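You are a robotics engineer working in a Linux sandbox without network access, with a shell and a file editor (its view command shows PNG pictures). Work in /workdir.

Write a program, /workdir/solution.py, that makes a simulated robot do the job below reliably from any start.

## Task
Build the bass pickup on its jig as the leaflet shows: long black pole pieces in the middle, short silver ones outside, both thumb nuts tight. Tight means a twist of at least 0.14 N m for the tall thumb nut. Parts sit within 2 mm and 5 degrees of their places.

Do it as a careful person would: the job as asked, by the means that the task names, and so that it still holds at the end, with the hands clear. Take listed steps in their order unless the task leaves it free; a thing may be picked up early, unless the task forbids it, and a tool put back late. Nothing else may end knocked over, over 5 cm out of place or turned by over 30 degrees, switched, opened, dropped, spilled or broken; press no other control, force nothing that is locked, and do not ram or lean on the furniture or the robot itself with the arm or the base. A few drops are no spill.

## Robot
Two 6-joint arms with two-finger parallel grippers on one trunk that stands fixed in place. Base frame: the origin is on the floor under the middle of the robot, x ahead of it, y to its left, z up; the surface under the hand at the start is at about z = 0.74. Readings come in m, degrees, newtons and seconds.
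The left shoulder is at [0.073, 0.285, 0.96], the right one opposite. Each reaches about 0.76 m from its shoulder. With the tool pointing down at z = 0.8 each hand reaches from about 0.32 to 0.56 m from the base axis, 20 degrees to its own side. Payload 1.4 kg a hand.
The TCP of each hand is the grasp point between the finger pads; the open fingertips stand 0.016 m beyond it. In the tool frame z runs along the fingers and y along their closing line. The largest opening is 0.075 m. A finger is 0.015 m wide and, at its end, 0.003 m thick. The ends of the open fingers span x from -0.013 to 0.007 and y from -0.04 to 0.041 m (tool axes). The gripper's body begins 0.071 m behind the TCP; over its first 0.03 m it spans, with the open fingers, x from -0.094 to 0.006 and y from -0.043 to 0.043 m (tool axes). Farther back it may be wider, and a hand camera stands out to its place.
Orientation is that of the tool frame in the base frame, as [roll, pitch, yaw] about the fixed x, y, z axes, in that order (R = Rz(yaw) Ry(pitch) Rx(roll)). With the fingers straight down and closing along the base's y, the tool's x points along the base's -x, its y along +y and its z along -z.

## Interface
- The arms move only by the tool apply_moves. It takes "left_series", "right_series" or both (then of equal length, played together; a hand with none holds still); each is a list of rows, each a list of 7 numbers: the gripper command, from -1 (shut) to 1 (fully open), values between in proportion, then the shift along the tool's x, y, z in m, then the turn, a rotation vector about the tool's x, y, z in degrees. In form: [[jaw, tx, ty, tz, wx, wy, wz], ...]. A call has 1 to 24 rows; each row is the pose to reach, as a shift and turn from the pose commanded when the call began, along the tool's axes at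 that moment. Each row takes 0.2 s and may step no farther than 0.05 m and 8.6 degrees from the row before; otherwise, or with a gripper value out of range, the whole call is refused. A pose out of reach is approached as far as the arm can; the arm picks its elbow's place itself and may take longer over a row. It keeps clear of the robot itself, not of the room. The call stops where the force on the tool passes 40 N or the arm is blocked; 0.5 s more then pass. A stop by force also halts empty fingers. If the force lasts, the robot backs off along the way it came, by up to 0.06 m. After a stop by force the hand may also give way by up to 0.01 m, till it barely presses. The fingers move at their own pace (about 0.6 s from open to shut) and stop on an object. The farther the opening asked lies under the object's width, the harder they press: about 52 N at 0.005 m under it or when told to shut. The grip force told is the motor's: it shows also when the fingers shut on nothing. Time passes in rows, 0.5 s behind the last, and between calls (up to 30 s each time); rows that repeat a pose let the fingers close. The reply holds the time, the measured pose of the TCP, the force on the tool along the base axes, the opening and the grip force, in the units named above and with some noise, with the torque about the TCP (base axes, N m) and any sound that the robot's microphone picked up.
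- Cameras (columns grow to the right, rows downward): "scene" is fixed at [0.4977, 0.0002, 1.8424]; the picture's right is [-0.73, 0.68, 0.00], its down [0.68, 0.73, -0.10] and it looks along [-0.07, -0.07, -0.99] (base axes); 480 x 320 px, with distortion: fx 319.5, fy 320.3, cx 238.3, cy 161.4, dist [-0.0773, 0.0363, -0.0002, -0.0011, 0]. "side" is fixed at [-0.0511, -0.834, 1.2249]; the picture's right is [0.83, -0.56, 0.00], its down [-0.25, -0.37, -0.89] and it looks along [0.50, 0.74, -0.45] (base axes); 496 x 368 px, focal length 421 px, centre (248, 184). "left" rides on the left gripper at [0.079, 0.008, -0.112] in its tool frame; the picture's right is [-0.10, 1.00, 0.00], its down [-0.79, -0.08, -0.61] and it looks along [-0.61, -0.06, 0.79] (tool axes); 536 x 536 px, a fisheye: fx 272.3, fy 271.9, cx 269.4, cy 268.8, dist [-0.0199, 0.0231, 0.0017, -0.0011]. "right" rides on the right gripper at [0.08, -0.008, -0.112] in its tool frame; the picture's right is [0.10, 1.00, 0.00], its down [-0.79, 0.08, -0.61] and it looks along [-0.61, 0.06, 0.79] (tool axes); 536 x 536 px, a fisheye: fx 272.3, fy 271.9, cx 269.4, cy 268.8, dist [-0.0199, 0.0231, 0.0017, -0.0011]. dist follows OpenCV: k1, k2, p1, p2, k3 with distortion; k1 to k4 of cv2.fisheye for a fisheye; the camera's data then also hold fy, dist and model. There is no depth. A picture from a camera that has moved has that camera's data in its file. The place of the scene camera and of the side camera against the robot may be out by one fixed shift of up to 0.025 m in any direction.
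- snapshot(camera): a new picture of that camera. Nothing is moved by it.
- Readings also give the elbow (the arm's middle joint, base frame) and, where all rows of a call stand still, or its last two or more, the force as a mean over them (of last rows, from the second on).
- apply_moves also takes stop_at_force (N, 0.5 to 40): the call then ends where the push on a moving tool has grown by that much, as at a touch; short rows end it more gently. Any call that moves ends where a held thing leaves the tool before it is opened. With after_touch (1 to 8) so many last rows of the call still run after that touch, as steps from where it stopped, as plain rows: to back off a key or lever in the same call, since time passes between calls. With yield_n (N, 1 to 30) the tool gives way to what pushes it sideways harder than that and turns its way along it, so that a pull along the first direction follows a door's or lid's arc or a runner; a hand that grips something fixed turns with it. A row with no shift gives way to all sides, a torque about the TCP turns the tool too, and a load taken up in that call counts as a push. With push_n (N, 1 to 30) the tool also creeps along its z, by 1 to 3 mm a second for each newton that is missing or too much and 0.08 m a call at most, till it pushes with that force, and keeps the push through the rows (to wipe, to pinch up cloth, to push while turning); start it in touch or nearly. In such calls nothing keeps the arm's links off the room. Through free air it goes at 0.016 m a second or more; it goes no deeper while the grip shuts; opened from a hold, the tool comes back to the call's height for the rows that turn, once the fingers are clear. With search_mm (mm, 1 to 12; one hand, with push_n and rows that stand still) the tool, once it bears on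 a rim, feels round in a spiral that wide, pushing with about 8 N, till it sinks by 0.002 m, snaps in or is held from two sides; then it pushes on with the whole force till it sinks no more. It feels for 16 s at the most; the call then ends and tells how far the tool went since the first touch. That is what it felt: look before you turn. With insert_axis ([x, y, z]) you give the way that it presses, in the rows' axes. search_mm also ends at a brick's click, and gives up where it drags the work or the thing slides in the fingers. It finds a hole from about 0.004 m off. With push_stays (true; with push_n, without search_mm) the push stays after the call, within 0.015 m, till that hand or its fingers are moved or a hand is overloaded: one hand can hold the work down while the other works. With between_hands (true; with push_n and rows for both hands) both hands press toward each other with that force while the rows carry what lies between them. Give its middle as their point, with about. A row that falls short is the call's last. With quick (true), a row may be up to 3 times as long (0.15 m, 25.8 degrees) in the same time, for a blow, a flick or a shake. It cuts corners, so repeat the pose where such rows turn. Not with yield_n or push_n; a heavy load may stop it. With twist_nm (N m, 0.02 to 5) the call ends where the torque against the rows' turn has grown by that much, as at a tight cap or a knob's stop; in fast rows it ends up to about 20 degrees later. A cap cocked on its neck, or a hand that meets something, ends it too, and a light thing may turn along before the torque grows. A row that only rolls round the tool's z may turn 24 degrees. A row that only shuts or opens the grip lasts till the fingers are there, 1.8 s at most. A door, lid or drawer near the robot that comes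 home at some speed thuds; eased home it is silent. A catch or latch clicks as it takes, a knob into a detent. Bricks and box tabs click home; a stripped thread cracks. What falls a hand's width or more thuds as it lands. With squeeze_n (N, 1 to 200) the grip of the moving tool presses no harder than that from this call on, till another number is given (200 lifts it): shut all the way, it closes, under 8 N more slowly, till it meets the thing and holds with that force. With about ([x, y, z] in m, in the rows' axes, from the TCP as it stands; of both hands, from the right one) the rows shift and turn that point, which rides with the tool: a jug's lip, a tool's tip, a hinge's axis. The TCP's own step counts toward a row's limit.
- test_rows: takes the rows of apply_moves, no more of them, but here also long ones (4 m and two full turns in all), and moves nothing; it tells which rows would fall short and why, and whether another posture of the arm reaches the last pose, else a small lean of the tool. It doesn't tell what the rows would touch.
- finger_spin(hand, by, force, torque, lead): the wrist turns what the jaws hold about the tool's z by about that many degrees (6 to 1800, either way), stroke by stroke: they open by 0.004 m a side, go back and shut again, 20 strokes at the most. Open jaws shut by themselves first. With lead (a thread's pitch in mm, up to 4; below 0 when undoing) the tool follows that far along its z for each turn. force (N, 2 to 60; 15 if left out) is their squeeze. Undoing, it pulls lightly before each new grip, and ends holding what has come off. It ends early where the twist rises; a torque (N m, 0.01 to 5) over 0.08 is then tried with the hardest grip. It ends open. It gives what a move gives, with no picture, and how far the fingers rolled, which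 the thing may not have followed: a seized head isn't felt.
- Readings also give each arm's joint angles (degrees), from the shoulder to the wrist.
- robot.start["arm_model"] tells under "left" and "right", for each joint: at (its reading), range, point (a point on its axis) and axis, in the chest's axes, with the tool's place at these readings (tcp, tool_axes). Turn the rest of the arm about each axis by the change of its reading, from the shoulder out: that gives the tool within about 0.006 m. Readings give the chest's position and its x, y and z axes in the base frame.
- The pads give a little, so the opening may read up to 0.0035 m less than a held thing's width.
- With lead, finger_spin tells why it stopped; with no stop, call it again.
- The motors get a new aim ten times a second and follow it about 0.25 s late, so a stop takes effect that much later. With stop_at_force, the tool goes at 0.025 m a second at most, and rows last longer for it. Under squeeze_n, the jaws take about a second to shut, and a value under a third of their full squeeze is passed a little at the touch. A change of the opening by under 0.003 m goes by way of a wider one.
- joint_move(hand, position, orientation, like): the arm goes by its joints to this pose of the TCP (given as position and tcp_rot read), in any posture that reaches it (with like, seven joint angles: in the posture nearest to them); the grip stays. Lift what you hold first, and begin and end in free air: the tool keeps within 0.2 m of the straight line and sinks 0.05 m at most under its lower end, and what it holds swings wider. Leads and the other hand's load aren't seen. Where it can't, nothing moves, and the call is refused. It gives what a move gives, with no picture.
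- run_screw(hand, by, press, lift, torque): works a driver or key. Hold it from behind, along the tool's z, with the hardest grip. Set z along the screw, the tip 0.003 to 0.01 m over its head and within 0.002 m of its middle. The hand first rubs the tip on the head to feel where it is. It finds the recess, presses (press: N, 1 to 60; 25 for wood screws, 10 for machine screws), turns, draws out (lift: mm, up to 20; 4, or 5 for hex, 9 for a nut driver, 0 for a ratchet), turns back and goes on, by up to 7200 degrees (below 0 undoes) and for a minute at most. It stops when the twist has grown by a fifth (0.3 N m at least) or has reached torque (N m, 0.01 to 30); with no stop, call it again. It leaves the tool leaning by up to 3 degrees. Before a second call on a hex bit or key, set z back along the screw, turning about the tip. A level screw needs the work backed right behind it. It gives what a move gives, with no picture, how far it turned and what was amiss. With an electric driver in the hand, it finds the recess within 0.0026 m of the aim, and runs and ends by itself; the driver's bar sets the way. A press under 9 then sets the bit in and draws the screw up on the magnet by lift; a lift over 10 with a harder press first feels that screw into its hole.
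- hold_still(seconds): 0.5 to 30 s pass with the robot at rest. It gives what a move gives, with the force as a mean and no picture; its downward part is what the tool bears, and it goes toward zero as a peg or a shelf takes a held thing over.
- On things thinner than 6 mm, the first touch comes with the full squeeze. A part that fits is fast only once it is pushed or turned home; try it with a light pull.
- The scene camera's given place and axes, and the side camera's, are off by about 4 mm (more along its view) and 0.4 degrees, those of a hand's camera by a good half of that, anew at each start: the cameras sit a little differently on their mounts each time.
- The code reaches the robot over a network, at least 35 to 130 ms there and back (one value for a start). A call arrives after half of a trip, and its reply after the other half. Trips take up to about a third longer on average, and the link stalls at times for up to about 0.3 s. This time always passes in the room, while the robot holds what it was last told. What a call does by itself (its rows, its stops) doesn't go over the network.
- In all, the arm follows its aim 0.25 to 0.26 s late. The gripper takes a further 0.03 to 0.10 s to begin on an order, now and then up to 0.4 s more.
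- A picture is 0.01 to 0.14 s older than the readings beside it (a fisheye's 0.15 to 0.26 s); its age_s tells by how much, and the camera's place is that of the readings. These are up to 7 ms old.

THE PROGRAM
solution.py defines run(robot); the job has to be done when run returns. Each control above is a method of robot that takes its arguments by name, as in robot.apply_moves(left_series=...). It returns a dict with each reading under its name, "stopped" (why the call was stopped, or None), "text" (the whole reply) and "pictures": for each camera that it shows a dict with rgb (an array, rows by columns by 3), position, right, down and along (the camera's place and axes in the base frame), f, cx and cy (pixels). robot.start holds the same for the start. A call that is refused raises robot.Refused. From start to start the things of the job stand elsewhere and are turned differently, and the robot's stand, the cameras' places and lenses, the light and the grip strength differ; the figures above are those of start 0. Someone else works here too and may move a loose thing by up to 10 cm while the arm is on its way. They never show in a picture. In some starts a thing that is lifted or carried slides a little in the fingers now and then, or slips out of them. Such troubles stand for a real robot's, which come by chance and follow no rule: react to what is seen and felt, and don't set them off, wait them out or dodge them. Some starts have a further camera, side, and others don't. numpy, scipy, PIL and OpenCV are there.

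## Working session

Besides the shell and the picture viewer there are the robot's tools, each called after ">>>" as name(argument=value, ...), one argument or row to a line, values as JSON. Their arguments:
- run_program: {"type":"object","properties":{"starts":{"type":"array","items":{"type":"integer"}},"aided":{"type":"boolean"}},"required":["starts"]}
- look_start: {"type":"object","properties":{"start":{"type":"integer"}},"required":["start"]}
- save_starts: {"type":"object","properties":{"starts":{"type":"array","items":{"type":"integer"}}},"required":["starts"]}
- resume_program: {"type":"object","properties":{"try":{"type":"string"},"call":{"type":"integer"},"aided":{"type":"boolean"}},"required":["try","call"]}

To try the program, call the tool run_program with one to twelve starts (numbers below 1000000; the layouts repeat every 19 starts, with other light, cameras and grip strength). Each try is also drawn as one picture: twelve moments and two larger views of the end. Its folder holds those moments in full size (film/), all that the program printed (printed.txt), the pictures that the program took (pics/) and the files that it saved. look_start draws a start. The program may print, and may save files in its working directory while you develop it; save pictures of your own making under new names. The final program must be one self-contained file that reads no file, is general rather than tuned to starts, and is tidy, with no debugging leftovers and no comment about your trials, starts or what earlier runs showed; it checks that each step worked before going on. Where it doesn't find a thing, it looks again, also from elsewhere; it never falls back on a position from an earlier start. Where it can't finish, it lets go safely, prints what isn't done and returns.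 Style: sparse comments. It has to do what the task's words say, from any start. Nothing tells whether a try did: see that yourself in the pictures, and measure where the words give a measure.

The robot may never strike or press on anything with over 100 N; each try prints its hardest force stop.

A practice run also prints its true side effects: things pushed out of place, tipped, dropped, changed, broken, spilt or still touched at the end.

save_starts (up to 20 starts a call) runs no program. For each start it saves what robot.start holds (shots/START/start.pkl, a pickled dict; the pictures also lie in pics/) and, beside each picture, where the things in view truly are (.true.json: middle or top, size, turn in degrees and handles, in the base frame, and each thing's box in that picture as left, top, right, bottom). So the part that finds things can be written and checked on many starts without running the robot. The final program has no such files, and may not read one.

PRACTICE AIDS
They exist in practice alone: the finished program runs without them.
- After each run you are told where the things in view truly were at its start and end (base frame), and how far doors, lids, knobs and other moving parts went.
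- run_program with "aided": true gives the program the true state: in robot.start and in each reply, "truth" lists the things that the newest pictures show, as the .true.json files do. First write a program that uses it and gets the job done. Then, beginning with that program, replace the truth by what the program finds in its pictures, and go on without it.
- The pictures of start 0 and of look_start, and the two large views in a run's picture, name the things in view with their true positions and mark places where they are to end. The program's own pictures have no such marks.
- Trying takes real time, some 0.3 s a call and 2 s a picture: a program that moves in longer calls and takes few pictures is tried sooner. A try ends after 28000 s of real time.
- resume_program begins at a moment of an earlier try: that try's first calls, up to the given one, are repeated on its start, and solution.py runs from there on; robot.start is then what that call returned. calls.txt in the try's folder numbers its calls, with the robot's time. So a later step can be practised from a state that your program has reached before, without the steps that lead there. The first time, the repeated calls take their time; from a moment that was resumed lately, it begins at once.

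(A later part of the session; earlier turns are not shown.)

```bash
cd /workdir/src; sed -n 281,540p i_job.py
```

```text
    def press_home(self, arm, pole, seat):
        """Presses on the pole's top with the shut fingertips. Gives how many mm higher than its seat they find it."""
        top, R = apply(self.base(seat).T @ seat.T, UP * pole.shape.high[2]), arm.T[:3, :3]
        tip = FINGERTIPS[0] - [1.5 * MM, 0, 0]
        for depth in (6, 14, 24):
            arm.line(raised(frame(top - R @ tip, R), -depth), step=7, opening=0.0)
            height = (apply(arm.T, FINGERTIPS)[:, 2].min() - top[2]) / MM
            trace("pressed", (apply(arm.T, tip) - top) / MM, height)
            if height < 1.8 or height > 10:
                break
        arm.rise(25)
        return height

    def confirm_pole(self, arm, pole, seat, goal):
        base = self.base(seat)
        pole.put(base.pose @ goal, spread(0.4, 0.2, 0.1, 1), base)
        for attempt in range(2):
            if not self.plugged(self.look_at_seat(arm, seat), pole, seat):
                break
            height = self.press_home(arm, pole, seat)
            if abs(height) < 3:
                pole.seat = seat
                return
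            if attempt and 3 < height < 10:
                pole.put(base.pose @ raised(goal, height), spread(0.4, 1, 1, 1))
                raise Mishap("the " + seat.kind + " sticks in its hole")
            arm.grip(0.03)
        self.lose(pole, pole.centre)
        raise Mishap("the " + seat.kind + " is not in its seat")

    def confirm(self, arm, thing, seat, goal):
        if "pole" in seat.kind:
            return self.confirm_pole(arm, thing, seat, goal)
        base = self.base(seat)
        views = [self.look_at_seat(arm, seat)]
        if not self.sits(thing, seat, goal, views):
            views = self.views_of(apply(base.T @ goal, thing.shape.middle), 0.17)
            if not self.sits(thing, seat, goal, views):
                thing.put(base.pose @ goal, spread(3, 5, 6, 4))
                quality = np.mean([self.world.observe(view, thing, spread(8, 8, 15, 15), least=0.3) for view in views])
                thing.fresh = True
                if quality < 0.35:
                    self.lose(thing, thing.centre)
                raise Mishap("the " + seat.kind + " is not in its seat")
        thing.put(base.pose @ goal, spread(0.4, 0.2, 0.1, min(seat.twist, 0.8)), base)
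        self.world.observe(views[-1], thing)
        thing.seat = seat

    # ---- the nuts

    def stroke_range(self, arm, seat, hold, now):
        """The yaws about now between which the hand can turn the nut."""
        yaws = now + np.arange(-150, 151, 7.5)
        tools = np.array([[raised(self.jig.T @ seat.T @ place(yaw=yaw), h) @ hold.G for yaw in yaws] for h in (0, 8)])
        margin = arm.margin(tools).min(0)
        low = high = len(yaws) // 2
        while high - low < 18:
            ahead, behind = margin[low - 1], margin[high + 1]
            if max(ahead, behind) < 3:
                break
            low, high = (low - 1, high) if ahead > behind else (low, high + 1)
        return yaws[low], yaws[high]

    def wind(self, arm, tool, start, end, **options):
        """Turns the held nut clockwise. Gives the reason if the robot stopped."""
        yaws = np.linspace(start, end, int((start - end) / 7.5) + 2)
        rows = arm.led([tool(yaw, -2) for yaw in yaws], 0.6)
        stopped = arm.send(rows, 0.0, **options)
        trace("wind", stopped and stopped[:60], "lag", rows[-1] - arm.q, arm.reply[arm.name + "_moment"][2], self.torque(arm), arm.width * 1e3)
        return stopped

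    @staticmethod
    def torque(arm):
        """The twist that the held nut bears about its axis."""
        lever = arm.T[:3, :3] @ arm.hold.pad
        return (arm.reply[arm.name + "_moment"] - np.cross(lever, arm.reply[arm.name + "_force"]))[2]

    def tighten(self, arm, tool, start):
        """Turns on in small steps while the twist rises. Tells whether the nut is tight."""
        felt = []
        for yaw in start - np.arange(0, 48, 3):
            if self.wind(arm, tool, yaw, yaw - 3):
                return False
            felt.append(self.torque(arm))
            if len(felt) > 2 and felt[-1] > TIGHT + 0.08 and felt[-2] > TIGHT:
                return True
            if len(felt) > 8 and max(felt[-3:]) < 0.14:
                return False
        return sorted(felt)[-4] > TIGHT

    def screw(self, arm, nut, seat, goal):
        hold, height = arm.hold, seat.entry - 3

        def tool(yaw, above=0.0):
            return raised(self.jig.T @ seat.T @ place(yaw=yaw), height + above) @ hold.G

        def heading():
            return low + wrap(yaw_of(inv(self.jig.T @ seat.T) @ arm.T @ inv(hold.G)) - low - 60) + 60

        low, high = self.stroke_range(arm, seat, hold, yaw_of(inv(seat.T) @ goal))
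        trace("strokes", low, high)
        stiff, tight = False, 0
        for stroke in range(70):
            start, gripped = heading(), self.fits(arm, hold)
            if gripped and stiff:
                stiff = self.tighten(arm, tool, start)
                tight += stiff
            elif gripped:
                stiff = bool(self.wind(arm, tool, start, min(low, start - 3), twist_nm=TIGHT))
            height = max(0.0, height - THREAD * (start - heading()) / 360)
            trace("turned", start - heading(), height, gripped, stiff, tight)
            arm.play([arm.angles(tool(heading(), 1))] * 4, 0.036)
            arm.held = None
            arm.go(*[tool(yaw, 1) for yaw in np.linspace(heading(), high, 10)[1:]])
            if stroke % 3 == 0 or stiff or not gripped:
                nut.put(self.jig.pose @ seat.T @ place(z=height), spread(0.3, 1.5 if stroke else 2.5, 0.7, 0.1), self.jig)
                quality = self.world.observe(self.look_at_seat(arm, seat), nut)
                seen = (inv(seat.T) @ nut.local)[2, 3] / MM
                height += 0.6 * (seen - height)
                trace("nut", quality, seen)
                if quality < 0.25 and (stroke == 0 or not gripped):
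                    break
            if tight >= (1 if height < 2 else 2):
                arm.rise(35)
                nut.seat = seat
                return
            arm.settle(tool(high, 0.0), (1.5, 1.5, 1.2, 3, 3, 9), 3)
            arm.play([arm.sent] * 4, 0.0)
        arm.grip(0.036)
        arm.rise(35)
        self.lose(nut, nut.centre)
        raise Mishap("the nut does not go down its stud")

    # ---- the whole

    def choose(self, seat, planners):
        """A part for the seat and a way for it, with the place where it is laid down if it needs a new grip."""
        goal, options = raised(self.base(seat).T @ seat.T, seat.low), []
        for thing, planner in planners:
            way = planner.direct(thing.T, goal)
            if way:
                options.append((way.cost, thing, way, None))
        for thing, planner in planners:
            staged = min([option[0] for option in options] + [9]) > 4.5 and planner.staged(thing.T, goal)
            if staged:
                options.append((staged[0] + 2.5, thing, *staged[1:]))
        for thing, planner in planners:
            relaid = not options and tilt_of(thing.T) > 45 and thing.kind in LYING and planner.relaid(thing.T, goal)
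            if relaid:
                options.append((relaid[0] + 5, thing, *relaid[1:]))
        return min(options, key=lambda option: option[0], default=(np.inf, None, None, None))

    def advance(self, seat):
        """Brings a part into the seat, or to a better place for that."""
        planners = [(thing, Planner(self.world, self.arms, thing)) for thing in self.find(seat.kind)]
        cost, thing, way, via = self.choose(seat, planners)
        for far, planner in planners if cost > 11 and seat.kind in RAKED else ():
            raked = planner.raked(far.T)
            if raked and (not way or raked[0].cost < way.take.cost - 1):
                trace("rake", far, raked[0].arm, raked[0].cost, raked[1] * 1e3, raked[2][:2, 3] * 1e3, yaw_of(raked[2]))
                return self.rake(far, *raked)
        if not way:
            return self.make_room(planners[0][0])
        trace("way", thing, way.take, way.put, via is not None and (via[:2, 3], yaw_of(via)))
        if via is not None:
            return self.move(thing, way, via)
        self.pick(thing, way.take)
        arm, goal = way.put.arm, seat.T @ way.put.like
        self.insert(arm, seat, goal)
        if seat.kind == "nut":
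            return self.screw(arm, thing, seat, goal)
        self.release(arm, way.put.opening)
        self.confirm(arm, thing, seat, goal)

    def make_room(self, thing):
        """Sets a pole aside that stands in the way of the fingers."""
        for pole in sorted(self.loose("short pole"), key=lambda pole: norm(pole.centre - thing.centre)):
            if pole is not thing and "pole" in thing.kind and norm(pole.centre - thing.centre) < 0.04:
                seat = next(seat for seat in SEATS if seat.kind == pole.kind and not self.filled(seat))
                staged = Planner(self.world, self.arms, pole).staged(pole.T, raised(self.base(seat).T @ seat.T, seat.low))
                if staged:
                    return self.move(pole, *staged[1:])
        self.refute(thing)
        raise Mishap("no " + thing.kind + " can be taken")

    def move(self, thing, way, T):
        self.pick(thing, way.take)
        self.lay_down(way.put.arm, T @ way.put.like, way.put.opening)

    def recover(self):
        """Leaves both hands empty and above the things."""
        for arm in self.arms:
            if arm.held and not self.fits(arm, arm.hold):
                self.lose(arm.held, arm.T[:3, 3])
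                arm.held = None
            if arm.T[2, 3] < TRAVEL - 0.02:
                arm.rise()
            if arm.held:
                self.lay_aside(arm)

    def lay_aside(self, arm):
        """Lays the held part on the table nearby: upright if the grip allows it, else on its side, else as it hangs."""
        part, opening = arm.held, min(arm.width + 0.012, 0.075)
        planner = Planner(self.world, [arm], part)
        for rest in (np.eye(4), LYING.get(part.kind, np.eye(4)), resting(part.shape, frame(R=part.T[:3, :3]), 0)):
            places, cost = planner.free_places(rest, 0.035)
            places = (places[:, None] @ planner.likes).reshape(-1, 4, 4)
            tools = places @ inv(part.local)
            cost = np.repeat(cost, len(planner.likes)) + effort(arm, tools) + 3 * np.linalg.norm((tools - arm.T)[:, :3, 3], axis=1)
            for v in np.argsort(cost)[:200]:
                if cost[v] < np.inf and planner.room(off_table(tools[v])[0], opening / MM, raised(places[v], -99)) > 0:
                    return self.lay_down(arm, places[v], opening)
        raise Mishap("there is no place for the " + part.kind)

    def filled(self, seat):
        return any(thing.seat is seat for thing in self.world.things)

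    def fill(self, seat):
        for attempt in range(15):
            try:
                self.recover()
                self.advance(seat)
            except Mishap as mishap:
                print("trying again:", mishap)
                trace("MISHAP", mishap)
                for arm in self.arms:
                    arm.troubles.append((arm.ideal(arm.T), 1))
            if self.filled(seat):
                return
        raise Failure("the " + seat.kind + " could not be put in")

    def leave(self):
        """Puts down what the hands hold and takes them out of the way."""
        for attempt in range(3):
            with contextlib.suppress(Mishap):
                self.recover()
        for arm in self.arms:
            with contextlib.suppress(Mishap):
                arm.grip(0.075 if arm.held else arm.opening)
                self.park(arm)


def run(robot):
    job = Job(robot)
    try:
        job.survey()
        for seat in SEATS:
            job.fill(seat)
    except (Failure, Mishap) as failure:
        print("giving up:", failure)
    job.leave()
    left = [seat.kind for seat in SEATS if not job.filled(seat)]
    print("not done: " + ", ".join(left) if left else "the pickup is built and both nuts are tight")
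```

```bash
cd /workdir; grep -n -E "way|MISHAP|found.*pole|DONE|  !" runs/024_start103/dbg.txt | cut -c1-220 | awk -F: '$1>0' | tail -70 | head -45; cat dev/aid.py; cat dev/x4.py; cat dev/mk.sh dev/mk_final.sh dev/brief.sh
```

```text
11:  31   found long pole(547,-253,4.7,125,0.9) 0.71 -1.2973527 -0.012527943
12:  31   found short pole(519,-273,4.8,125,0.9) 0.45 0.14964601 0.010591805
13:  31   found short pole(530,-228,4.9,125,1.2) 0.38 0.112570286 0.005999882
14:  31   found long pole(502,-248,4.7,125,0.9) 0.63 -1.1709117 -0.01444757
15:  31   found short pole(564,-278,4.8,125,1.0) 0.43 0.06640292 0.020079542
16:  31   found long pole(536,-297,4.8,125,0.4) 0.73 -1.2157655 0.038706303
17:  31   found short pole(485,-223,4.8,125,0.7) 0.55 0.17300598 0.0022874624
19:  34   ! apply_moves None ["right hand out of reach, approached as far as the arm can: row 5 (row 5: the arm would meet the robot's body; short by 0.009 m and 8.0 degrees)"]
20:  36   found long pole(212,-365,4.7,89,90.0) 0.5 -0.6420462 0.21404509
24:  40 way plate(311,169,0.1,93,0.0) <left w34@39 p-20 y0 o48 c0.5> <left w34@39 p-20 y0 o48 c2.5> False
49:  73 DONE 0 plate 146 495
51:  74 way spacer(529,229,14.0,92,0.6) <left w8@0 p30 y180 o22 c0.6> <left w8@0 p30 y180 o22 c1.7> False
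72: 105 DONE 1 spacer 190 575
74: 106 way spacer(531,164,14.2,92,0.8) <left w8@0 p45 y180 o22 c1.3> <left w8@0 p45 y180 o22 c2.5> False
113: 155 DONE 2 spacer 251 697
125: 192 way bar(622,229,13.6,144,15.2) <left w21@0 p40 y180 o35 c1.8> <left w21@0 p40 y180 o35 c3.4> False
146: 220 DONE 3 bar 379 923
148: 221 way coil(343,98,0.1,39,0.1) <left w21@0 p-30 y0 o35 c1.0> <left w21@0 p-30 y0 o35 c4.5> False
169: 271 DONE 4 coil 446 1025
189: 322 way coil(712,323,-0.3,26,0.6) <left w21@0 p50 y0 o35 c2.5> <left w21@0 p50 y180 o26 c2.7> False
212: 357 DONE 5 coil 580 1245
214: 358 way long pole(537,-297,4.8,125,0.4) <right w10@0 p35 y-75 o24 c0.7> <right w10@0 p35 y-60 o24 c1.3> False
241: 395 DONE 6 long pole 588 1429
243: 395 way long pole(502,-247,4.8,125,0.9) <right w10@0 p30 y-60 o24 c0.5> <right w10@0 p30 y-60 o24 c1.1> False
265: 424 DONE 7 long pole 588 1547
267: 424 way long pole(547,-252,4.7,124,0.7) <right w10@0 p35 y-75 o24 c0.7> <right w10@0 p35 y-75 o14 c2.0> False
289: 454 DONE 8 long pole 588 1669
291: 454 way long pole(211,-365,4.7,90,90.0) <right w10@0 p55 y0 o24 c1.3> <right w10@0 p55 y105 o24 c2.0> (array([ 0.26, -0.15]), np.float64(0.0))
292: 455   ! apply_moves stopped in row 18 (right hand): the arm was blocked (arm near the robot's body); the commanded pose is now the measured one ['stops so far: 1', "stopped in row 18 (right hand): the arm was blocke
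293: 456   ! joint_move None ['stops so far: 1']
294: 456 MISHAP stopped in row 18 (right hand): the arm was blocked (arm near the robot's body)
295: 456 way long pole(212,-338,4.7,90,90.0) <right w10@0 p55 y0 o24 c1.5> <right w10@0 p55 y105 o24 c2.0> (array([ 0.26, -0.15]), np.float64(0.0))
296: 457   ! apply_moves None ["right hand out of reach, approached as far as the arm can: row 1 (row 1: the arm would meet the robot's body; short by 0.005 m and 2.0 degrees)", 'stops so far: 1']
297: 458   ! joint_move None ['stops so far: 1']
298: 458 MISHAP a pose is out of reach
299: 458 way long pole(212,-338,4.7,90,90.0) <right w10@0 p90 y-15 o18 c2.3> <right w10@0 p90 y0 o24 c0.0> (array([ 0.25, -0.34]), np.float64(59.99999999999999))
300: 459   ! apply_moves None ['stops so far: 1']
301: 460   ! joint_move None ['stops so far: 1']
303: 462   ! apply_moves None ["right hand out of reach, approached as far as the arm can: row 1 (row 1: the arm would meet the robot's body; short by 0.007 m and 1.0 degrees)", 'stops so far: 1']
304: 463   ! joint_move None ['stops so far: 1']
305: 463 MISHAP a pose is out of reach
306: 464   ! apply_moves None ['stops so far: 1']
307: 464 way long pole(212,-338,4.7,180,90.0) <right w10@0 p75 y0 o16 c3.8> <right w10@0 p75 y0 o24 c0.1> (array([ 0.26, -0.34]), np.float64(90.0))
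308: 465   ! apply_moves stopped in row 3 (right hand): the arm was blocked (arm near the robot's body); the commanded pose is now the measured one ['stops so far: 2', "stopped in row 3 (right hand): the arm was blocked 
309: 466   ! joint_move None ['stops so far: 2']


# ================================================================ development harness
import os, pickle, time, io, traceback
np.set_printoptions(precision=2, suppress=True, linewidth=170)
CALLS = [0]; T0 = time.time(); LAST = {}; NPIC = [0]; RECORD = [False]; QUIET = [False]; LIMIT = [6, 4200]
def trace(*a):
    with open('dbg.txt', 'a') as f:
        print('%4d' % CALLS[0], *[round(float(x), 2) if isinstance(x, float) else x for x in a], file=f)
Arm.__repr__ = lambda s: s.name
Grip.__repr__ = lambda g: '<%s w%.0f@%d p%.0f y%.0f o%.0f c%.1f>' % (g.arm.name, g.hold.style.width, g.hold.style.at[0], np.arcsin(-g.hold.G[2, 0]) / DEG, yaw_of(g.like), g.opening * 1e3, g.cost)
Thing.__repr__ = lambda t: '%s(%.0f,%.0f,%.1f,%.0f,%.1f)' % (t.kind, *(t.T[:2, 3] * 1e3), (t.T[2, 3] - TABLE) * 1e3, yaw_of(t.T), tilt_of(t.T))
class Spy:
    def __init__(s, robot): s.r = robot; s.start = robot.start; s.Refused = robot.Refused
    def __getattr__(s, name):
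        if name.startswith('__'): raise AttributeError(name)
        f = getattr(s.r, name)
        def call(**k):
            if time.time() - T0 > LIMIT[1]: raise SystemError('too long')
            r = f(**k); CALLS[0] += 1
            if RECORD[0]: os.makedirs('rec', exist_ok=True); pickle.dump((name, r), open('rec/%04d.pkl' % CALLS[0], 'wb'))
            if name == 'snapshot':
                flush(); LAST['truth'] = r.get('truth'); LAST['cam'] = k['camera']; LAST['call'] = CALLS[0]
            else:
                LAST['reply'] = r
                ex = [l for l in r['text'].split('\n') if not l.startswith(('left_', 'right_', 'chest', 'time_s', 'left joints', 'right joints'))]
                if ex or r['stopped']: trace('  !', name, r['stopped'], ex)
            return r
        return call
DRAW = []
def flush():
    if not DRAW: return
    os.makedirs('ov', exist_ok=True)
    view = DRAW[0][0]
    pickle.dump(([(kind, view.lens(apply(m.pose, m.outline.p)).astype(np.float32), getattr(m.outline, 'weight', np.zeros(len(m.outline.p))).astype(np.float16), m.quality) for _, kind, m in DRAW],
                 cv2.imencode('.jpg', view.rgb.astype(np.uint8), [1, 95])[1]), open('ov/%04d.pkl' % LAST.get('call', 0), 'wb'))
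    trace('   see', LAST.get('call'), LAST.get('cam')[0], ' '.join(LAST.pop('notes', [])))
    DRAW.clear()
_match, _observe = World.match, World.observe
def match(s, view, thing, *a, **k):
    r = _match(s, view, thing, *a, **k); LAST.setdefault('m', []).append(r); return r
def observe(s, view, thing, *a, **k):
    LAST['m'] = []; q = _observe(s, view, thing, *a, **k)
    if LAST['m'] and not QUIET[0]:
        i = int(np.argmin([abs(m[2].quality - q) for m in LAST['m']])); seen, _, m = LAST['m'][i]
        d = untwist(inv(seen.T) @ m.pose) / UNITS
        DRAW.append((view, thing.kind, m)); LAST.setdefault('notes', []).append('%s%s:%.2f(%.1f,%.1f)' % (thing.kind.replace(' ', ''), '*' * i, q, norm(d[:3]), norm(d[3:])))
    return q
World.match, World.observe = match, observe
_trace = trace
def trace(*a):
    if DRAW and a[0] != '   see': flush()
    _trace(*a)
    if a[0] == 'MISHAP':
        LIMIT[0] -= 1
        if LIMIT[0] < 0: raise SystemError('too many mishaps')
class Pick(pickle.Pickler):
    def persistent_id(s, o):
        if isinstance(o, Spy): return ('robot',)
        if isinstance(o, type) and globals().get(o.__name__) is o: return ('g', o.__name__)
        if isinstance(o, Shape): return ('shape', [k for k, v in SHAPES.items() if v is o][0])
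        if isinstance(o, Seat): return ('seat', [i for i, x in enumerate(SEATS) if x is o][0])
        if isinstance(o, View): return ('none',)
def checkpoint(*state):
    os.makedirs('ck', exist_ok=True)
    for a in state[0].arms: a.reply = {k: v for k, v in a.reply.items() if k not in ('pictures', 'truth', 'arm_model')}
    with open('ck/%04d.pkl' % CALLS[0], 'wb') as f: Pick(f).dump(state)
    trace('checkpoint')
def restore(robot, run, call):
    class U(pickle.Unpickler):
        def persistent_load(s, p): return {'robot': lambda: robot, 'g': lambda: globals()[p[1]], 'shape': lambda: SHAPES[p[1]], 'seat': lambda: SEATS[p[1]], 'none': lambda: None}[p[0]]()
    CALLS[0] = call
    return U(open('/workdir/runs/%s/ck/%04d.pkl' % (run, call), 'rb')).load()
KINDS = {'pickup base plate': 'plate', 'ferrite bar': 'bar', 'maple spacer': 'spacer', 'pickup coil': 'coil', 'short pole piece': 'short pole', 'long pole piece': 'long pole',
         'pickup shell': 'shell', 'tall thumb nut': 'nut', 'pickup parts board': 'tray', 'pole piece rack': 'rack'}
_search_at = Bench.search_at
def search_at(s, point, kind):
    q = QUIET[0]; trace('search_at', point, kind); QUIET[0] = True; _search_at(s, point, kind); QUIET[0] = q
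Bench.search_at = search_at
def logline(*v):
    with open('moves.txt', 'a') as f: print(*['%.3f' % x if not isinstance(x, str) else x for x in np.hstack(v[1:]).tolist()], v[0], file=f)
_nudge, _go = Arm.nudge, Arm.go
def nudge(s, change):
    q, d, b = s.q.copy(), s.drag(np.sign(change), s.extra), s.error[12:18].copy(); _nudge(s, change)
    logline('nudge', CALLS[0], s.side, bool(s.held), q, s.sent - q, d, s.q - q, change)
def go(s, *frames, **k):
    q = s.q.copy(); goals = [s.angles(T) for T in frames]; last = goals[-1] - (goals[-2] if len(goals) > 1 else q); d = s.drag(np.sign(last) * (np.abs(last) > .3))
    _go(s, *frames, **k); logline('go', CALLS[0], s.side, k.get('speed', 1), q, s.sent - q, d, s.q - q, last)
_line = Arm.line
def line(s, T, *a, **k):
    q = s.q.copy(); last = s.angles(T) - q; d = s.drag(np.sign(last) * (np.abs(last) > .3))
    _line(s, T, *a, **k); logline('go', CALLS[0], s.side, 0.5, q, s.sent - q, d, s.q - q, last)
Arm.nudge, Arm.go, Arm.line = nudge, go, line
def start_number(): return int(os.getcwd().split('start')[-1].split('_')[0])
def keep_layout(job):
    if 'fake' not in os.getcwd(): pickle.dump([(t.kind, t.T) for t in job.world.things], open('layout.pkl', 'wb'))
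def guarded(f):
    def run(robot):
        try: f(Spy(robot))
        except Exception: trace(traceback.format_exc()); print(traceback.format_exc()[-600:])
        flush(); trace('cpu', time.process_time(), 'real', time.time() - T0)
    return run
Hold.__new__.__defaults__ = (0,)
_fill, _survey = Job.fill, Job.survey
def fill(job, seat):
    i = [k for k, x in enumerate(SEATS) if x is seat][0]; checkpoint(job, i); _fill(job, seat); trace('DONE', i, seat.kind, round(job.arms[0].reply['time_s']), round(time.time() - T0))
def survey(job):
    QUIET[0] = True; (fake_survey if 'fake_survey' in globals() else _survey)(job); QUIET[0] = False; trace('surveyed', job.world.things); keep_layout(job)
Job.fill, Job.survey = fill, survey
LIMIT[:] = 8, 6200
run = guarded(run)
#!/bin/bash
cd /workdir; cat src/*.py dev/aid.py dev/$1 > solution.py; python3 -m py_compile solution.py
#!/bin/bash
cd /workdir; cat src/*.py | grep -vE '^ *trace\(' > solution.py; python3 -m py_compile solution.py; grep -n "trace" solution.py; python3 -m pyflakes solution.py 2>/dev/null; wc solution.py
#!/bin/bash
awk '/ aim /{n++;last=$0;next} / see |checkpoint/{next} {if(n){print substr(last,1,110) "  n=" n;n=0}; print substr($0,1,170)}' /workdir/runs/$1*/dbg.txt
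```

```bash
cd /workdir; ls runs/024_start103; tail -30 runs/024_start103/printed.txt | cut -c1-250
```

```text
calls.txt
ck
dbg.txt
film
film.png
layout.pkl
moves.txt
ov
pics
printed.txt
solution.py
trying again: stopped in row 18 (right hand): the arm was blocked (arm near the robot's body)
trying again: a pose is out of reach
trying again: a pose is out of reach
trying again: stopped in row 3 (right hand): the arm was blocked (arm near the robot's body)
trying again: a pose is out of reach
trying again: a pose is out of reach
trying again: a pose is out of reach
trying again: a pose is out of reach
trying again: a pose is out of reach
solution.py", line 2397, in fill
    i = [k for k, x in enumerate(SEATS) if x is seat][0]; checkpoint(job, i); _fill(job, seat); trace('DONE', i, seat.kind, round(job.arms[0].reply['time_s']), round(time.time() - T0))
                                                                              ~~~~~^^^^^^^^^^^
  File "solution.py", line 2263, in fill
    trace("MISHAP", mishap)
    ~~~~~^^^^^^^^^^^^^^^^^^
  File "solution.py", line 2347, in trace
    if LIMIT[0] < 0: raise SystemError('too many mishaps')
                     ^^^^^^^^^^^^^^^^^^^^^^^^^^^^^^^^^^^^^
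SystemError: too many mishaps
```

```bash
cd /workdir; sed -n 1,23p runs/024_start103/dbg.txt | cut -c1-330; ls runs/024_start103/pics | head -30; cat dev/ov2.py | head -40; cat dev/rv.py
```

```text
  31   found tray(594,198,0.1,92,0.4) 0.53 -0.718386 0.45101082
  31   found rack(525,-251,0.2,125,0.1) 0.5 -0.7970601 0.3678152
  31   found shell(395,-104,0.6,1,0.0) 0.74 0.0513187 0.14102829
  31   found plate(311,168,0.2,93,0.0) 0.71 0.39178887 -0.12891367
  31   found coil(343,97,0.0,39,0.0) 0.56 -0.83925194 0.07503033
  31   found coil(741,238,-0.1,84,0.1) 0.48 -1.1732172 0.09956992
  31   found spacer(528,229,14.1,92,0.6) 0.54 0.21223404 0.2988408
  31   found spacer(531,164,14.3,92,0.7) 0.58 0.22384779 0.3751259
  31   found nut(623,-305,-0.3,-0,0.2) 0.68 -0.4919064 0.935598
  31   found nut(531,-433,-0.1,0,0.0) 0.67 -0.036510665 0.39788017
  31   found long pole(547,-253,4.7,125,0.9) 0.71 -1.2973527 -0.012527943
  31   found short pole(519,-273,4.8,125,0.9) 0.45 0.14964601 0.010591805
  31   found short pole(530,-228,4.9,125,1.2) 0.38 0.112570286 0.005999882
  31   found long pole(502,-248,4.7,125,0.9) 0.63 -1.1709117 -0.01444757
  31   found short pole(564,-278,4.8,125,1.0) 0.43 0.06640292 0.020079542
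  31   found long pole(536,-297,4.8,125,0.4) 0.73 -1.2157655 0.038706303
  31   found short pole(485,-223,4.8,125,0.7) 0.55 0.17300598 0.0022874624
  31 search_at [ 0.18 -0.32  0.75] bar
  34   ! apply_moves None ["right hand out of reach, approached as far as the arm can: row 5 (row 5: the arm would meet the robot's body; short by 0.009 m and 8.0 degrees)"]
  36   found long pole(212,-365,4.7,89,90.0) 0.5 -0.6420462 0.21404509
  36 search_at [ 0.18 -0.3   0.75] bar
  40 surveyed [jig(550,-29,-0.8,90,0.1), leaflet(797,-105,130.1,-79,69.6), tray(593,199,-0.0,92,0.2), rack(525,-251,-0.1,125,0.1), shell(395,-104,0.6,1,0.1), plate(311,169,0.1,93,0.0), coil(343,98,0.0,39,0.1), coil(741,238,-0.1,84,0.1), spacer(528,229,14.0,92,0.6), spacer(531,164,14.3,92,0.7), nut(623,-304,-0.1,-0,0.2), nut(530,
  40 checkpoint
000_left.json
000_left.png
000_right.json
000_right.png
000_scene.json
000_scene.png
000_side.json
000_side.png
005_left.json
005_left.png
008_left.json
008_left.png
011_left.json
011_left.png
013_left.json
013_left.png
016_left.json
016_left.png
018_left.json
018_left.png
021_left.json
021_left.png
025_right.json
025_right.png
027_right.json
027_right.png
030_right.json
030_right.png
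032_right.json
032_right.png
# python3 ov2.py RUN:call,call RUN:call ... [-z zoom] [-b box] [-c cols] [-n]
import sys,pickle,glob,cv2,numpy as np,os
from base import grid,save
a=sys.argv[1:];k=3;box=(215,165,325,295);marks=True;cols=5;pre='023_start'
while '-z' in a:i=a.index('-z');k=float(a[i+1]);del a[i:i+2]
while '-c' in a:i=a.index('-c');cols=int(a[i+1]);del a[i:i+2]
while '-r' in a:i=a.index('-r');pre=a[i+1]+'_start';del a[i:i+2]
while '-b' in a:i=a.index('-b');box=list(map(int,a[i+1].split(',')));del a[i:i+2]
if '-n' in a:a.remove('-n');marks=False
if os.path.exists('../v/a.png'): os.remove('../v/a.png')
ims=[]
for item in a:
  s,cs=item.split(':');run='/workdir/runs/'+pre+s
  calls=[int(l.split()[0]) for l in open(run+'/calls.txt') if 'snapshot' in l and l.split()[0].isdigit()]
  files=sorted([f for f in glob.glob(run+'/pics/*.png') if '/000_' not in f],key=lambda f:int(f.split('/')[-1].split('_')[0]));pm=dict(zip(calls,files))
  for c in cs.split(','):
    c=max(n for n in calls if n<=int(c));im=cv2.imread(pm[c])[...,::-1];f=f'{run}/ov/{c:04d}.pkl'
    L=pickle.load(open(f,'rb'))[0] if os.path.exists(f) else []
    x0,y0,x1,y1=box
    im=cv2.resize((255*(im[y0:y1,x0:x1]/255)**.7).astype(np.uint8),None,fx=k,fy=k,interpolation=cv2.INTER_CUBIC)
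    for kind,p,w,q in L if marks else []:
        for (u,v),ww in zip(p,w): cv2.circle(im,(int(((u-x0+.5)*k-.5)*16),int(((v-y0+.5)*k-.5)*16)),9,(0,255,0) if ww>.3 else (255,0,0),-1,cv2.LINE_AA,4)
    cv2.putText(im,f'{s}:{c} '+' '.join('%s%.2f'%(l[0][:2],l[3]) for l in L[-3:]),(4,14),0,.45,(255,255,0),1,cv2.LINE_AA);ims.append(im)
save('../v/a.png',grid(ims,min(cols,len(ims))))
# rebuild views of a run offline
from hp import *
def views(run,calls,at=None):
    job=ck(run,at or calls[0]);pm=picmap(run);V=[]
    for c in calls:
        pic=loadpic(pm[c]);arm=[a for a in job.arms if a.name in pm[c].split('/')[-1]][0]
        p0=loadpic('/workdir/runs/%s/pics/000_%s.png'%(run,arm.name)) if os.path.exists('/workdir/runs/%s/pics/000_%s.png'%(run,arm.name)) else None
        R=np.array([[.1*arm.side,1,0],[-.79,.08*arm.side,-.61],[-.61,.06*arm.side,.79]]).T
        st=pickle.load(open('/workdir/shots/%d/start.pkl'%(int(run.split('start')[1])%19),'rb'));M=inv(read_pose(st,arm.name))@View(st['pictures'][arm.name]).T
        T=View(pic).T@inv(M);q=inverse(arm.side,T)
        arm.take({arm.name+'_gripper_width':.075,arm.name+'_joint angles':np.insert(q,2,0),arm.name+'_position':T[:3,3],arm.name+'_tcp_rot':Rotation.from_matrix(T[:3,:3]).as_euler('xyz',degrees=True)})
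        V.append(job.world.keep(job.with_jig(arm.view(pic))))
    return job,V
def verbose():
    r0=Finder.rate
    def rate(s,kind,pose,cov):
        r=r0(s,kind,pose,cov)
        if r[0]>.2: print('   rate',kind,(pose.T[:3,3]*1e3-[0,0,740]).round(),round(tilt_of(pose.T)),round(r[0],2))
        return r
    Finder.rate=rate
G['trace']=lambda *a:print(*a) if 'found' in a[0] else None
if __name__=='__main__':
    run=sys.argv[1];job,V=views(run,list(map(int,sys.argv[2].split(','))));verbose()
    print([t for t in job.world.things if not t.seat]);p=np.array(list(map(float,sys.argv[3].split(','))))*MM
    for t in list(job.world.things):
        if len(sys.argv)>4 and t.kind==sys.argv[4] and not t.seat: job.world.forget(t)
    t0=time.time();Finder(job.world,V).search(around(p,.135),True);print(time.time()-t0)
```

View /workdir/runs/024_start103/film.png

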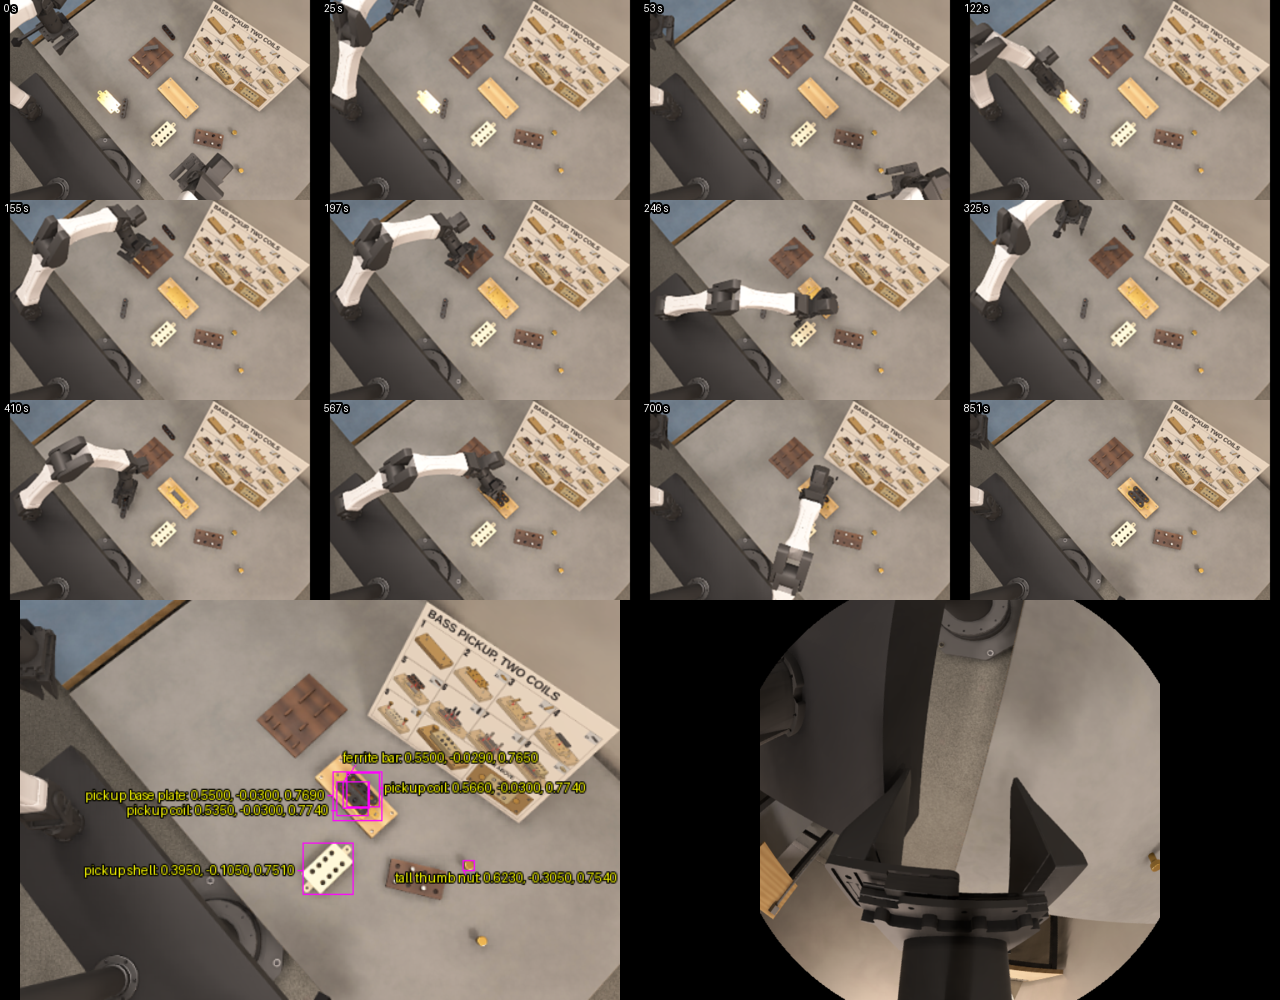

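```bash
cd /workdir/dev; python3 ov2.py 103:33,36,38,40,461 -r 024 -b 0,0,536,536 -z 0.75 -c 3 -n; sed -n '454,470p' ../runs/024_start103/calls.txt | cut -c1-200; ./brief.sh 024_start113 | grep -E "found|search_at|way|MISHAP|DONE|  !" | sed -n '1,200p' | cut -c1-150 | grep -A14 -B8 -m1 MISHAP; ./brief.sh 024_start113 | grep -E "found" | cut -c1-120
```

```text
454 715.6 s apply_moves
455 725.7 s apply_moves
456 726.5 s joint_move
457 733.0 s apply_moves
458 733.8 s joint_move
459 749.1 s apply_moves
460 749.9 s joint_move
461 750.0 s snapshot
462 751.2 s apply_moves
463 752.0 s joint_move
464 753.7 s apply_moves
465 767.8 s apply_moves
466 768.6 s joint_move
467 791.4 s apply_moves
468 792.3 s joint_move
469 799.3 s apply_moves
470 807.7 s apply_moves
 215 way coil(261,77,-0.0,-90,0.1) <right w21@0 p10 y180 o35 c0.0> <right w21@0 p10 y0 o26 c0.5> False
 243 DONE 5 coil 335 856
 244 way long pole(340,-285,5.1,88,0.9) <right w10@0 p15 y180 o24 c0.1> <right w10@0 p15 y-60 o24 c0.2> False
 283 DONE 6 long pole 335 1005
 283 way long pole(374,-256,4.7,88,0.4) <right w10@0 p15 y15 o24 c0.1> <right w10@0 p15 y-90 o24 c0.2> False
 312 DONE 7 long pole 335 1141
 312 way long pole(371,-317,5.1,88,0.4) <right w10@0 p15 y-15 o24 c0.1> <right w10@0 p15 y-30 o24 c0.3> False
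 351 DONE 8 long pole 335 1334
 351 MISHAP no long pole can be taken
 351 search_at [0.22 0.57 0.74] long pole
 356   found long pole(214,584,4.8,-0,90.0) 0.5 -1.0845432 0.16907969
 356 MISHAP no long pole can be taken
 357 search_at [0.23 0.58 0.74] long pole
 361   found long pole(274,577,4.8,-1,90.0) 0.52 -1.2650212 0.18650824
 361 MISHAP no long pole can be taken
 361 search_at [0.29 0.58 0.74] long pole
 365 search_at [ 0.35 -0.3   0.75] long pole
 370   found long pole(336,-346,5.4,88,0.3) 0.61 -0.63207334 -0.06814003
 370 way long pole(336,-346,5.4,88,0.3) <right w10@0 p15 y-30 o24 c0.1> <right w10@0 p15 y-135 o24 c0.2> False
 399 DONE 9 long pole 625 1681
 399 way short pole(370,-346,5.0,88,0.4) <right w10@0 p15 y165 o24 c0.1> <right w10@0 p15 y-135 o24 c0.5> False
 431 DONE 10 short pole 625 1808
 431 way short pole(371,-287,5.0,88,0.2) <right w10@0 p15 y15 o24 c0.1> <right w10@0 p15 y-135 o24 c0.5> False
  31   found tray(437,152,0.2,95,0.1) 0.66 -0.6025887 0.36919263
  31   found rack(356,-301,0.2,88,0.1) 0.64 -0.52445763 0.19382703
  31   found shell(564,-229,0.0,129,0.2) 0.78 -0.19806452 0.24317394
  31   found plate(545,345,0.0,88,0.3) 0.68 -0.48863804 0.9071829
  31   found coil(336,300,0.1,178,0.1) 0.7 -0.85907644 0.0069325566
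  31   found coil(250,131,0.1,3,0.0) 0.69 -0.73592615 0.03069812
  31   found spacer(371,179,14.0,94,0.2) 0.7 0.2850215 0.363327
  31   found spacer(376,114,13.9,94,0.3) 0.74 0.26314744 0.36805767
  31   found nut(623,-505,0.0,0,0.0) 0.69 -0.27134088 0.8786025
  31   found nut(509,-436,-0.1,-0,0.2) 0.66 -0.011935453 0.674106
  31   found bar(319,-51,0.0,147,0.1) 0.6 -0.23534201 -0.035490975
  31   found long pole(372,-316,5.1,88,0.5) 0.63 -0.8007476 -0.05121833
  31   found short pole(338,-315,4.9,88,0.2) 0.65 0.5555158 -0.15770572
  31   found short pole(373,-286,5.0,88,0.4) 0.64 0.41000977 -0.007631123
  31   found long pole(339,-285,5.2,88,0.9) 0.63 -0.6153067 -0.044675767
  31   found short pole(371,-346,4.9,88,0.4) 0.69 0.48718062 -0.111346126
  31   found long pole(374,-256,4.8,88,0.5) 0.64 -1.0807396 -0.046046197
  31   found short pole(340,-255,5.0,88,0.2) 0.58 0.5315683 -0.053977072
  31   found long pole(206,572,4.7,-180,90.0) 0.67 -2.1901536 0.22109604
 356   found long pole(214,584,4.8,-0,90.0) 0.5 -1.0845432 0.16907969
 361   found long pole(274,577,4.8,-1,90.0) 0.52 -1.2650212 0.18650824
 370   found long pole(336,-346,5.4,88,0.3) 0.61 -0.63207334 -0.06814003
```

View /workdir/v/a.png

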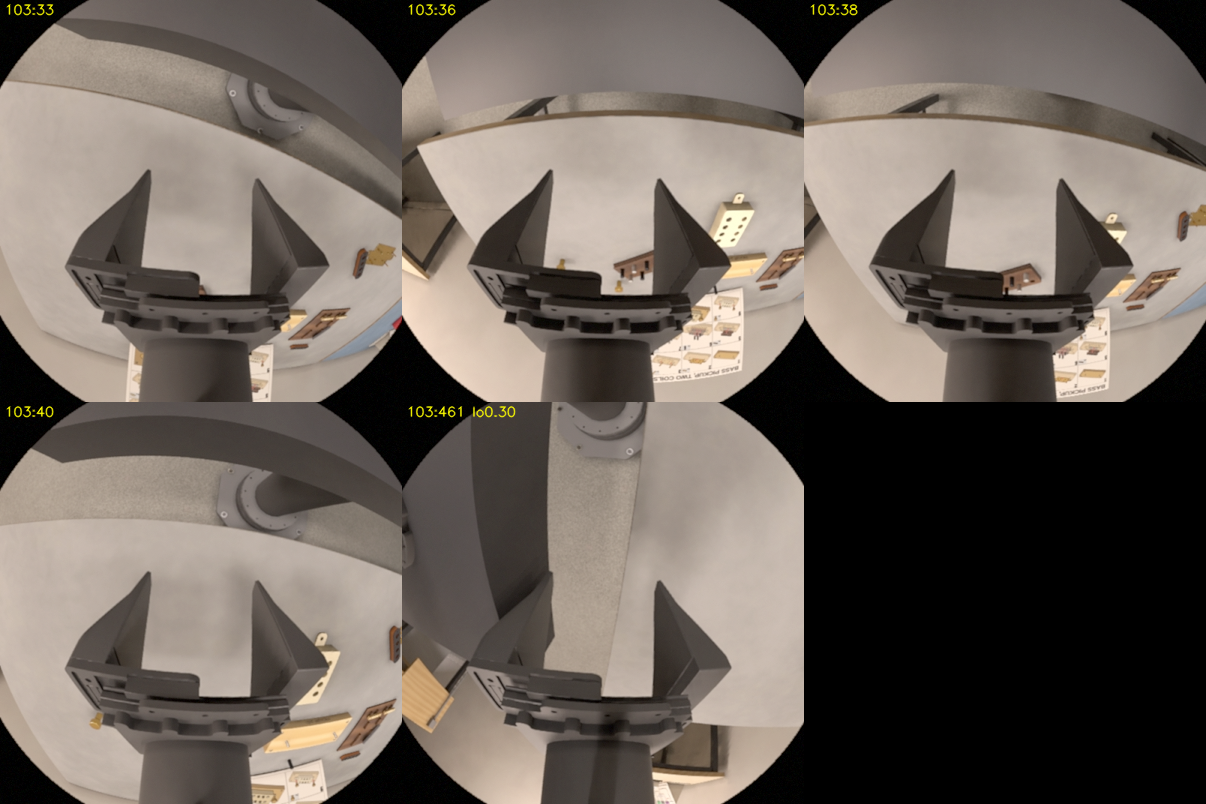

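```bash
cd /workdir/dev; for s in 95 97 99 101 105 106 107 108 110 112 113; do echo "== $s"; awk '/ way bar/{on=1} on&&/ tap | lowered | sits bar/{print substr($0,1,140)} /DONE 3/{on=0}' ../runs/024_start$s/dbg.txt | tail -3; done; python3 - <<'E'
import cv2,numpy as np
ims=[cv2.imread(f'/workdir/runs/024_start{s}/film.png')[600:1000,0:640] for s in (95,107,110,113)]
cv2.imwrite('/workdir/v/a.png',np.vstack([np.hstack(ims[:2]),np.hstack(ims[2:])]))
E
```

```text
== 95
 160 tap [-0.29  0.51 -3.37 -0.27  0.54  0.28] True
 161 lowered [ 0.23  0.18 -0.   -0.27  0.39  0.11]
 164 sits bar [0.59 0.64] [-0.09  0.16 -1.06] [ 0.12  0.56 -0.02]
== 97
 207 tap [-0.16  0.83 -3.33  0.66  1.    0.09] True
 208 lowered [ 0.84  0.99 -1.24 -0.23  0.18  0.15]
 211 sits bar [0.62 0.66] [-0.05  0.32 -0.95] [-0.01  0.58 -0.35]
== 99
 177 tap [-0.63  1.27 -3.49  0.92 -2.2   0.27] True
 178 lowered [-1.07 -0.09  0.77  0.26  0.07 -0.06]
 181 sits bar [0.59 0.71] [ 3.26  0.38 -2.49] [3.65 0.57 0.7 ]
== 101
 156 tap [-0.38 -0.6  -3.92 -0.34  0.02  0.02] True
 157 lowered [-0.71 -0.54 -0.42 -0.34  0.03  0.04]
 160 sits bar [0.59 0.73] [ 1.77 -0.61 -1.3 ] [ 2.02 -0.28  0.37]
== 105
 151 tap [-0.65 -0.81 -4.12 -0.79 -0.29 -0.21] True
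 152 lowered [-0.22  0.35 -1.26 -0.25 -0.35  0.2 ]
 155 sits bar [0.66 0.7 ] [ 0.16  0.48 -2.09] [ 0.29  0.76 -1.35]
== 106
 217 tap [ 0.09 -0.73 -3.36 -0.12  0.86 -0.18] True
 218 lowered [ 2.02 -0.43 -0.96 -0.1  -0.   -0.27]
 221 sits bar [0.6  0.73] [ 1.35  0.13 -3.12] [ 1.72  0.31 -0.16]
== 107
 165 tap [-0.2  -0.51 -3.92 -0.44 -0.35  0.37] True
 166 lowered [-0.6  -0.08 -0.85 -0.22 -0.21  0.26]
 169 sits bar [0.63 0.77] [ 2.32  0.46 -1.62] [ 2.4   0.77 -1.31]
== 108
 192 tap [-0.01  0.74 -3.31  0.18 -0.39 -0.02] True
 193 lowered [-0.47 -0.77 -0.22 -0.26 -0.2  -0.  ]
 196 sits bar [0.58 0.74] [-0.47 -0.74 -2.05] [-0.37 -0.62 -1.19]
== 110
 159 tap [-0.1  -0.78 -3.84 -0.51  0.24 -0.21] True
 160 lowered [-0.02 -0.8  -1.8  -0.22  0.01  0.05]
 163 sits bar [0.52 0.66] [ 1.4  -0.9  -6.01] [ 2.46 -0.25  1.34]
== 112
 200 tap [-0.16  0.57 -2.56  0.27 -0.79 -0.23] True
 201 lowered [-1.68 -0.65  0.62  0.08 -0.24 -0.36]
 204 sits bar [0.57 0.67] [ 0.54 -0.32 -1.27] [ 0.82 -0.05  0.86]
== 113
 149 tap [-0.52  0.6  -3.01  0.11  0.63  0.03] True
 150 lowered [-0.1   0.86 -0.38  0.13  0.18 -0.06]
 153 sits bar [0.67 0.72] [ 1.17  0.52 -0.31] [1.19 0.61 0.23]
```

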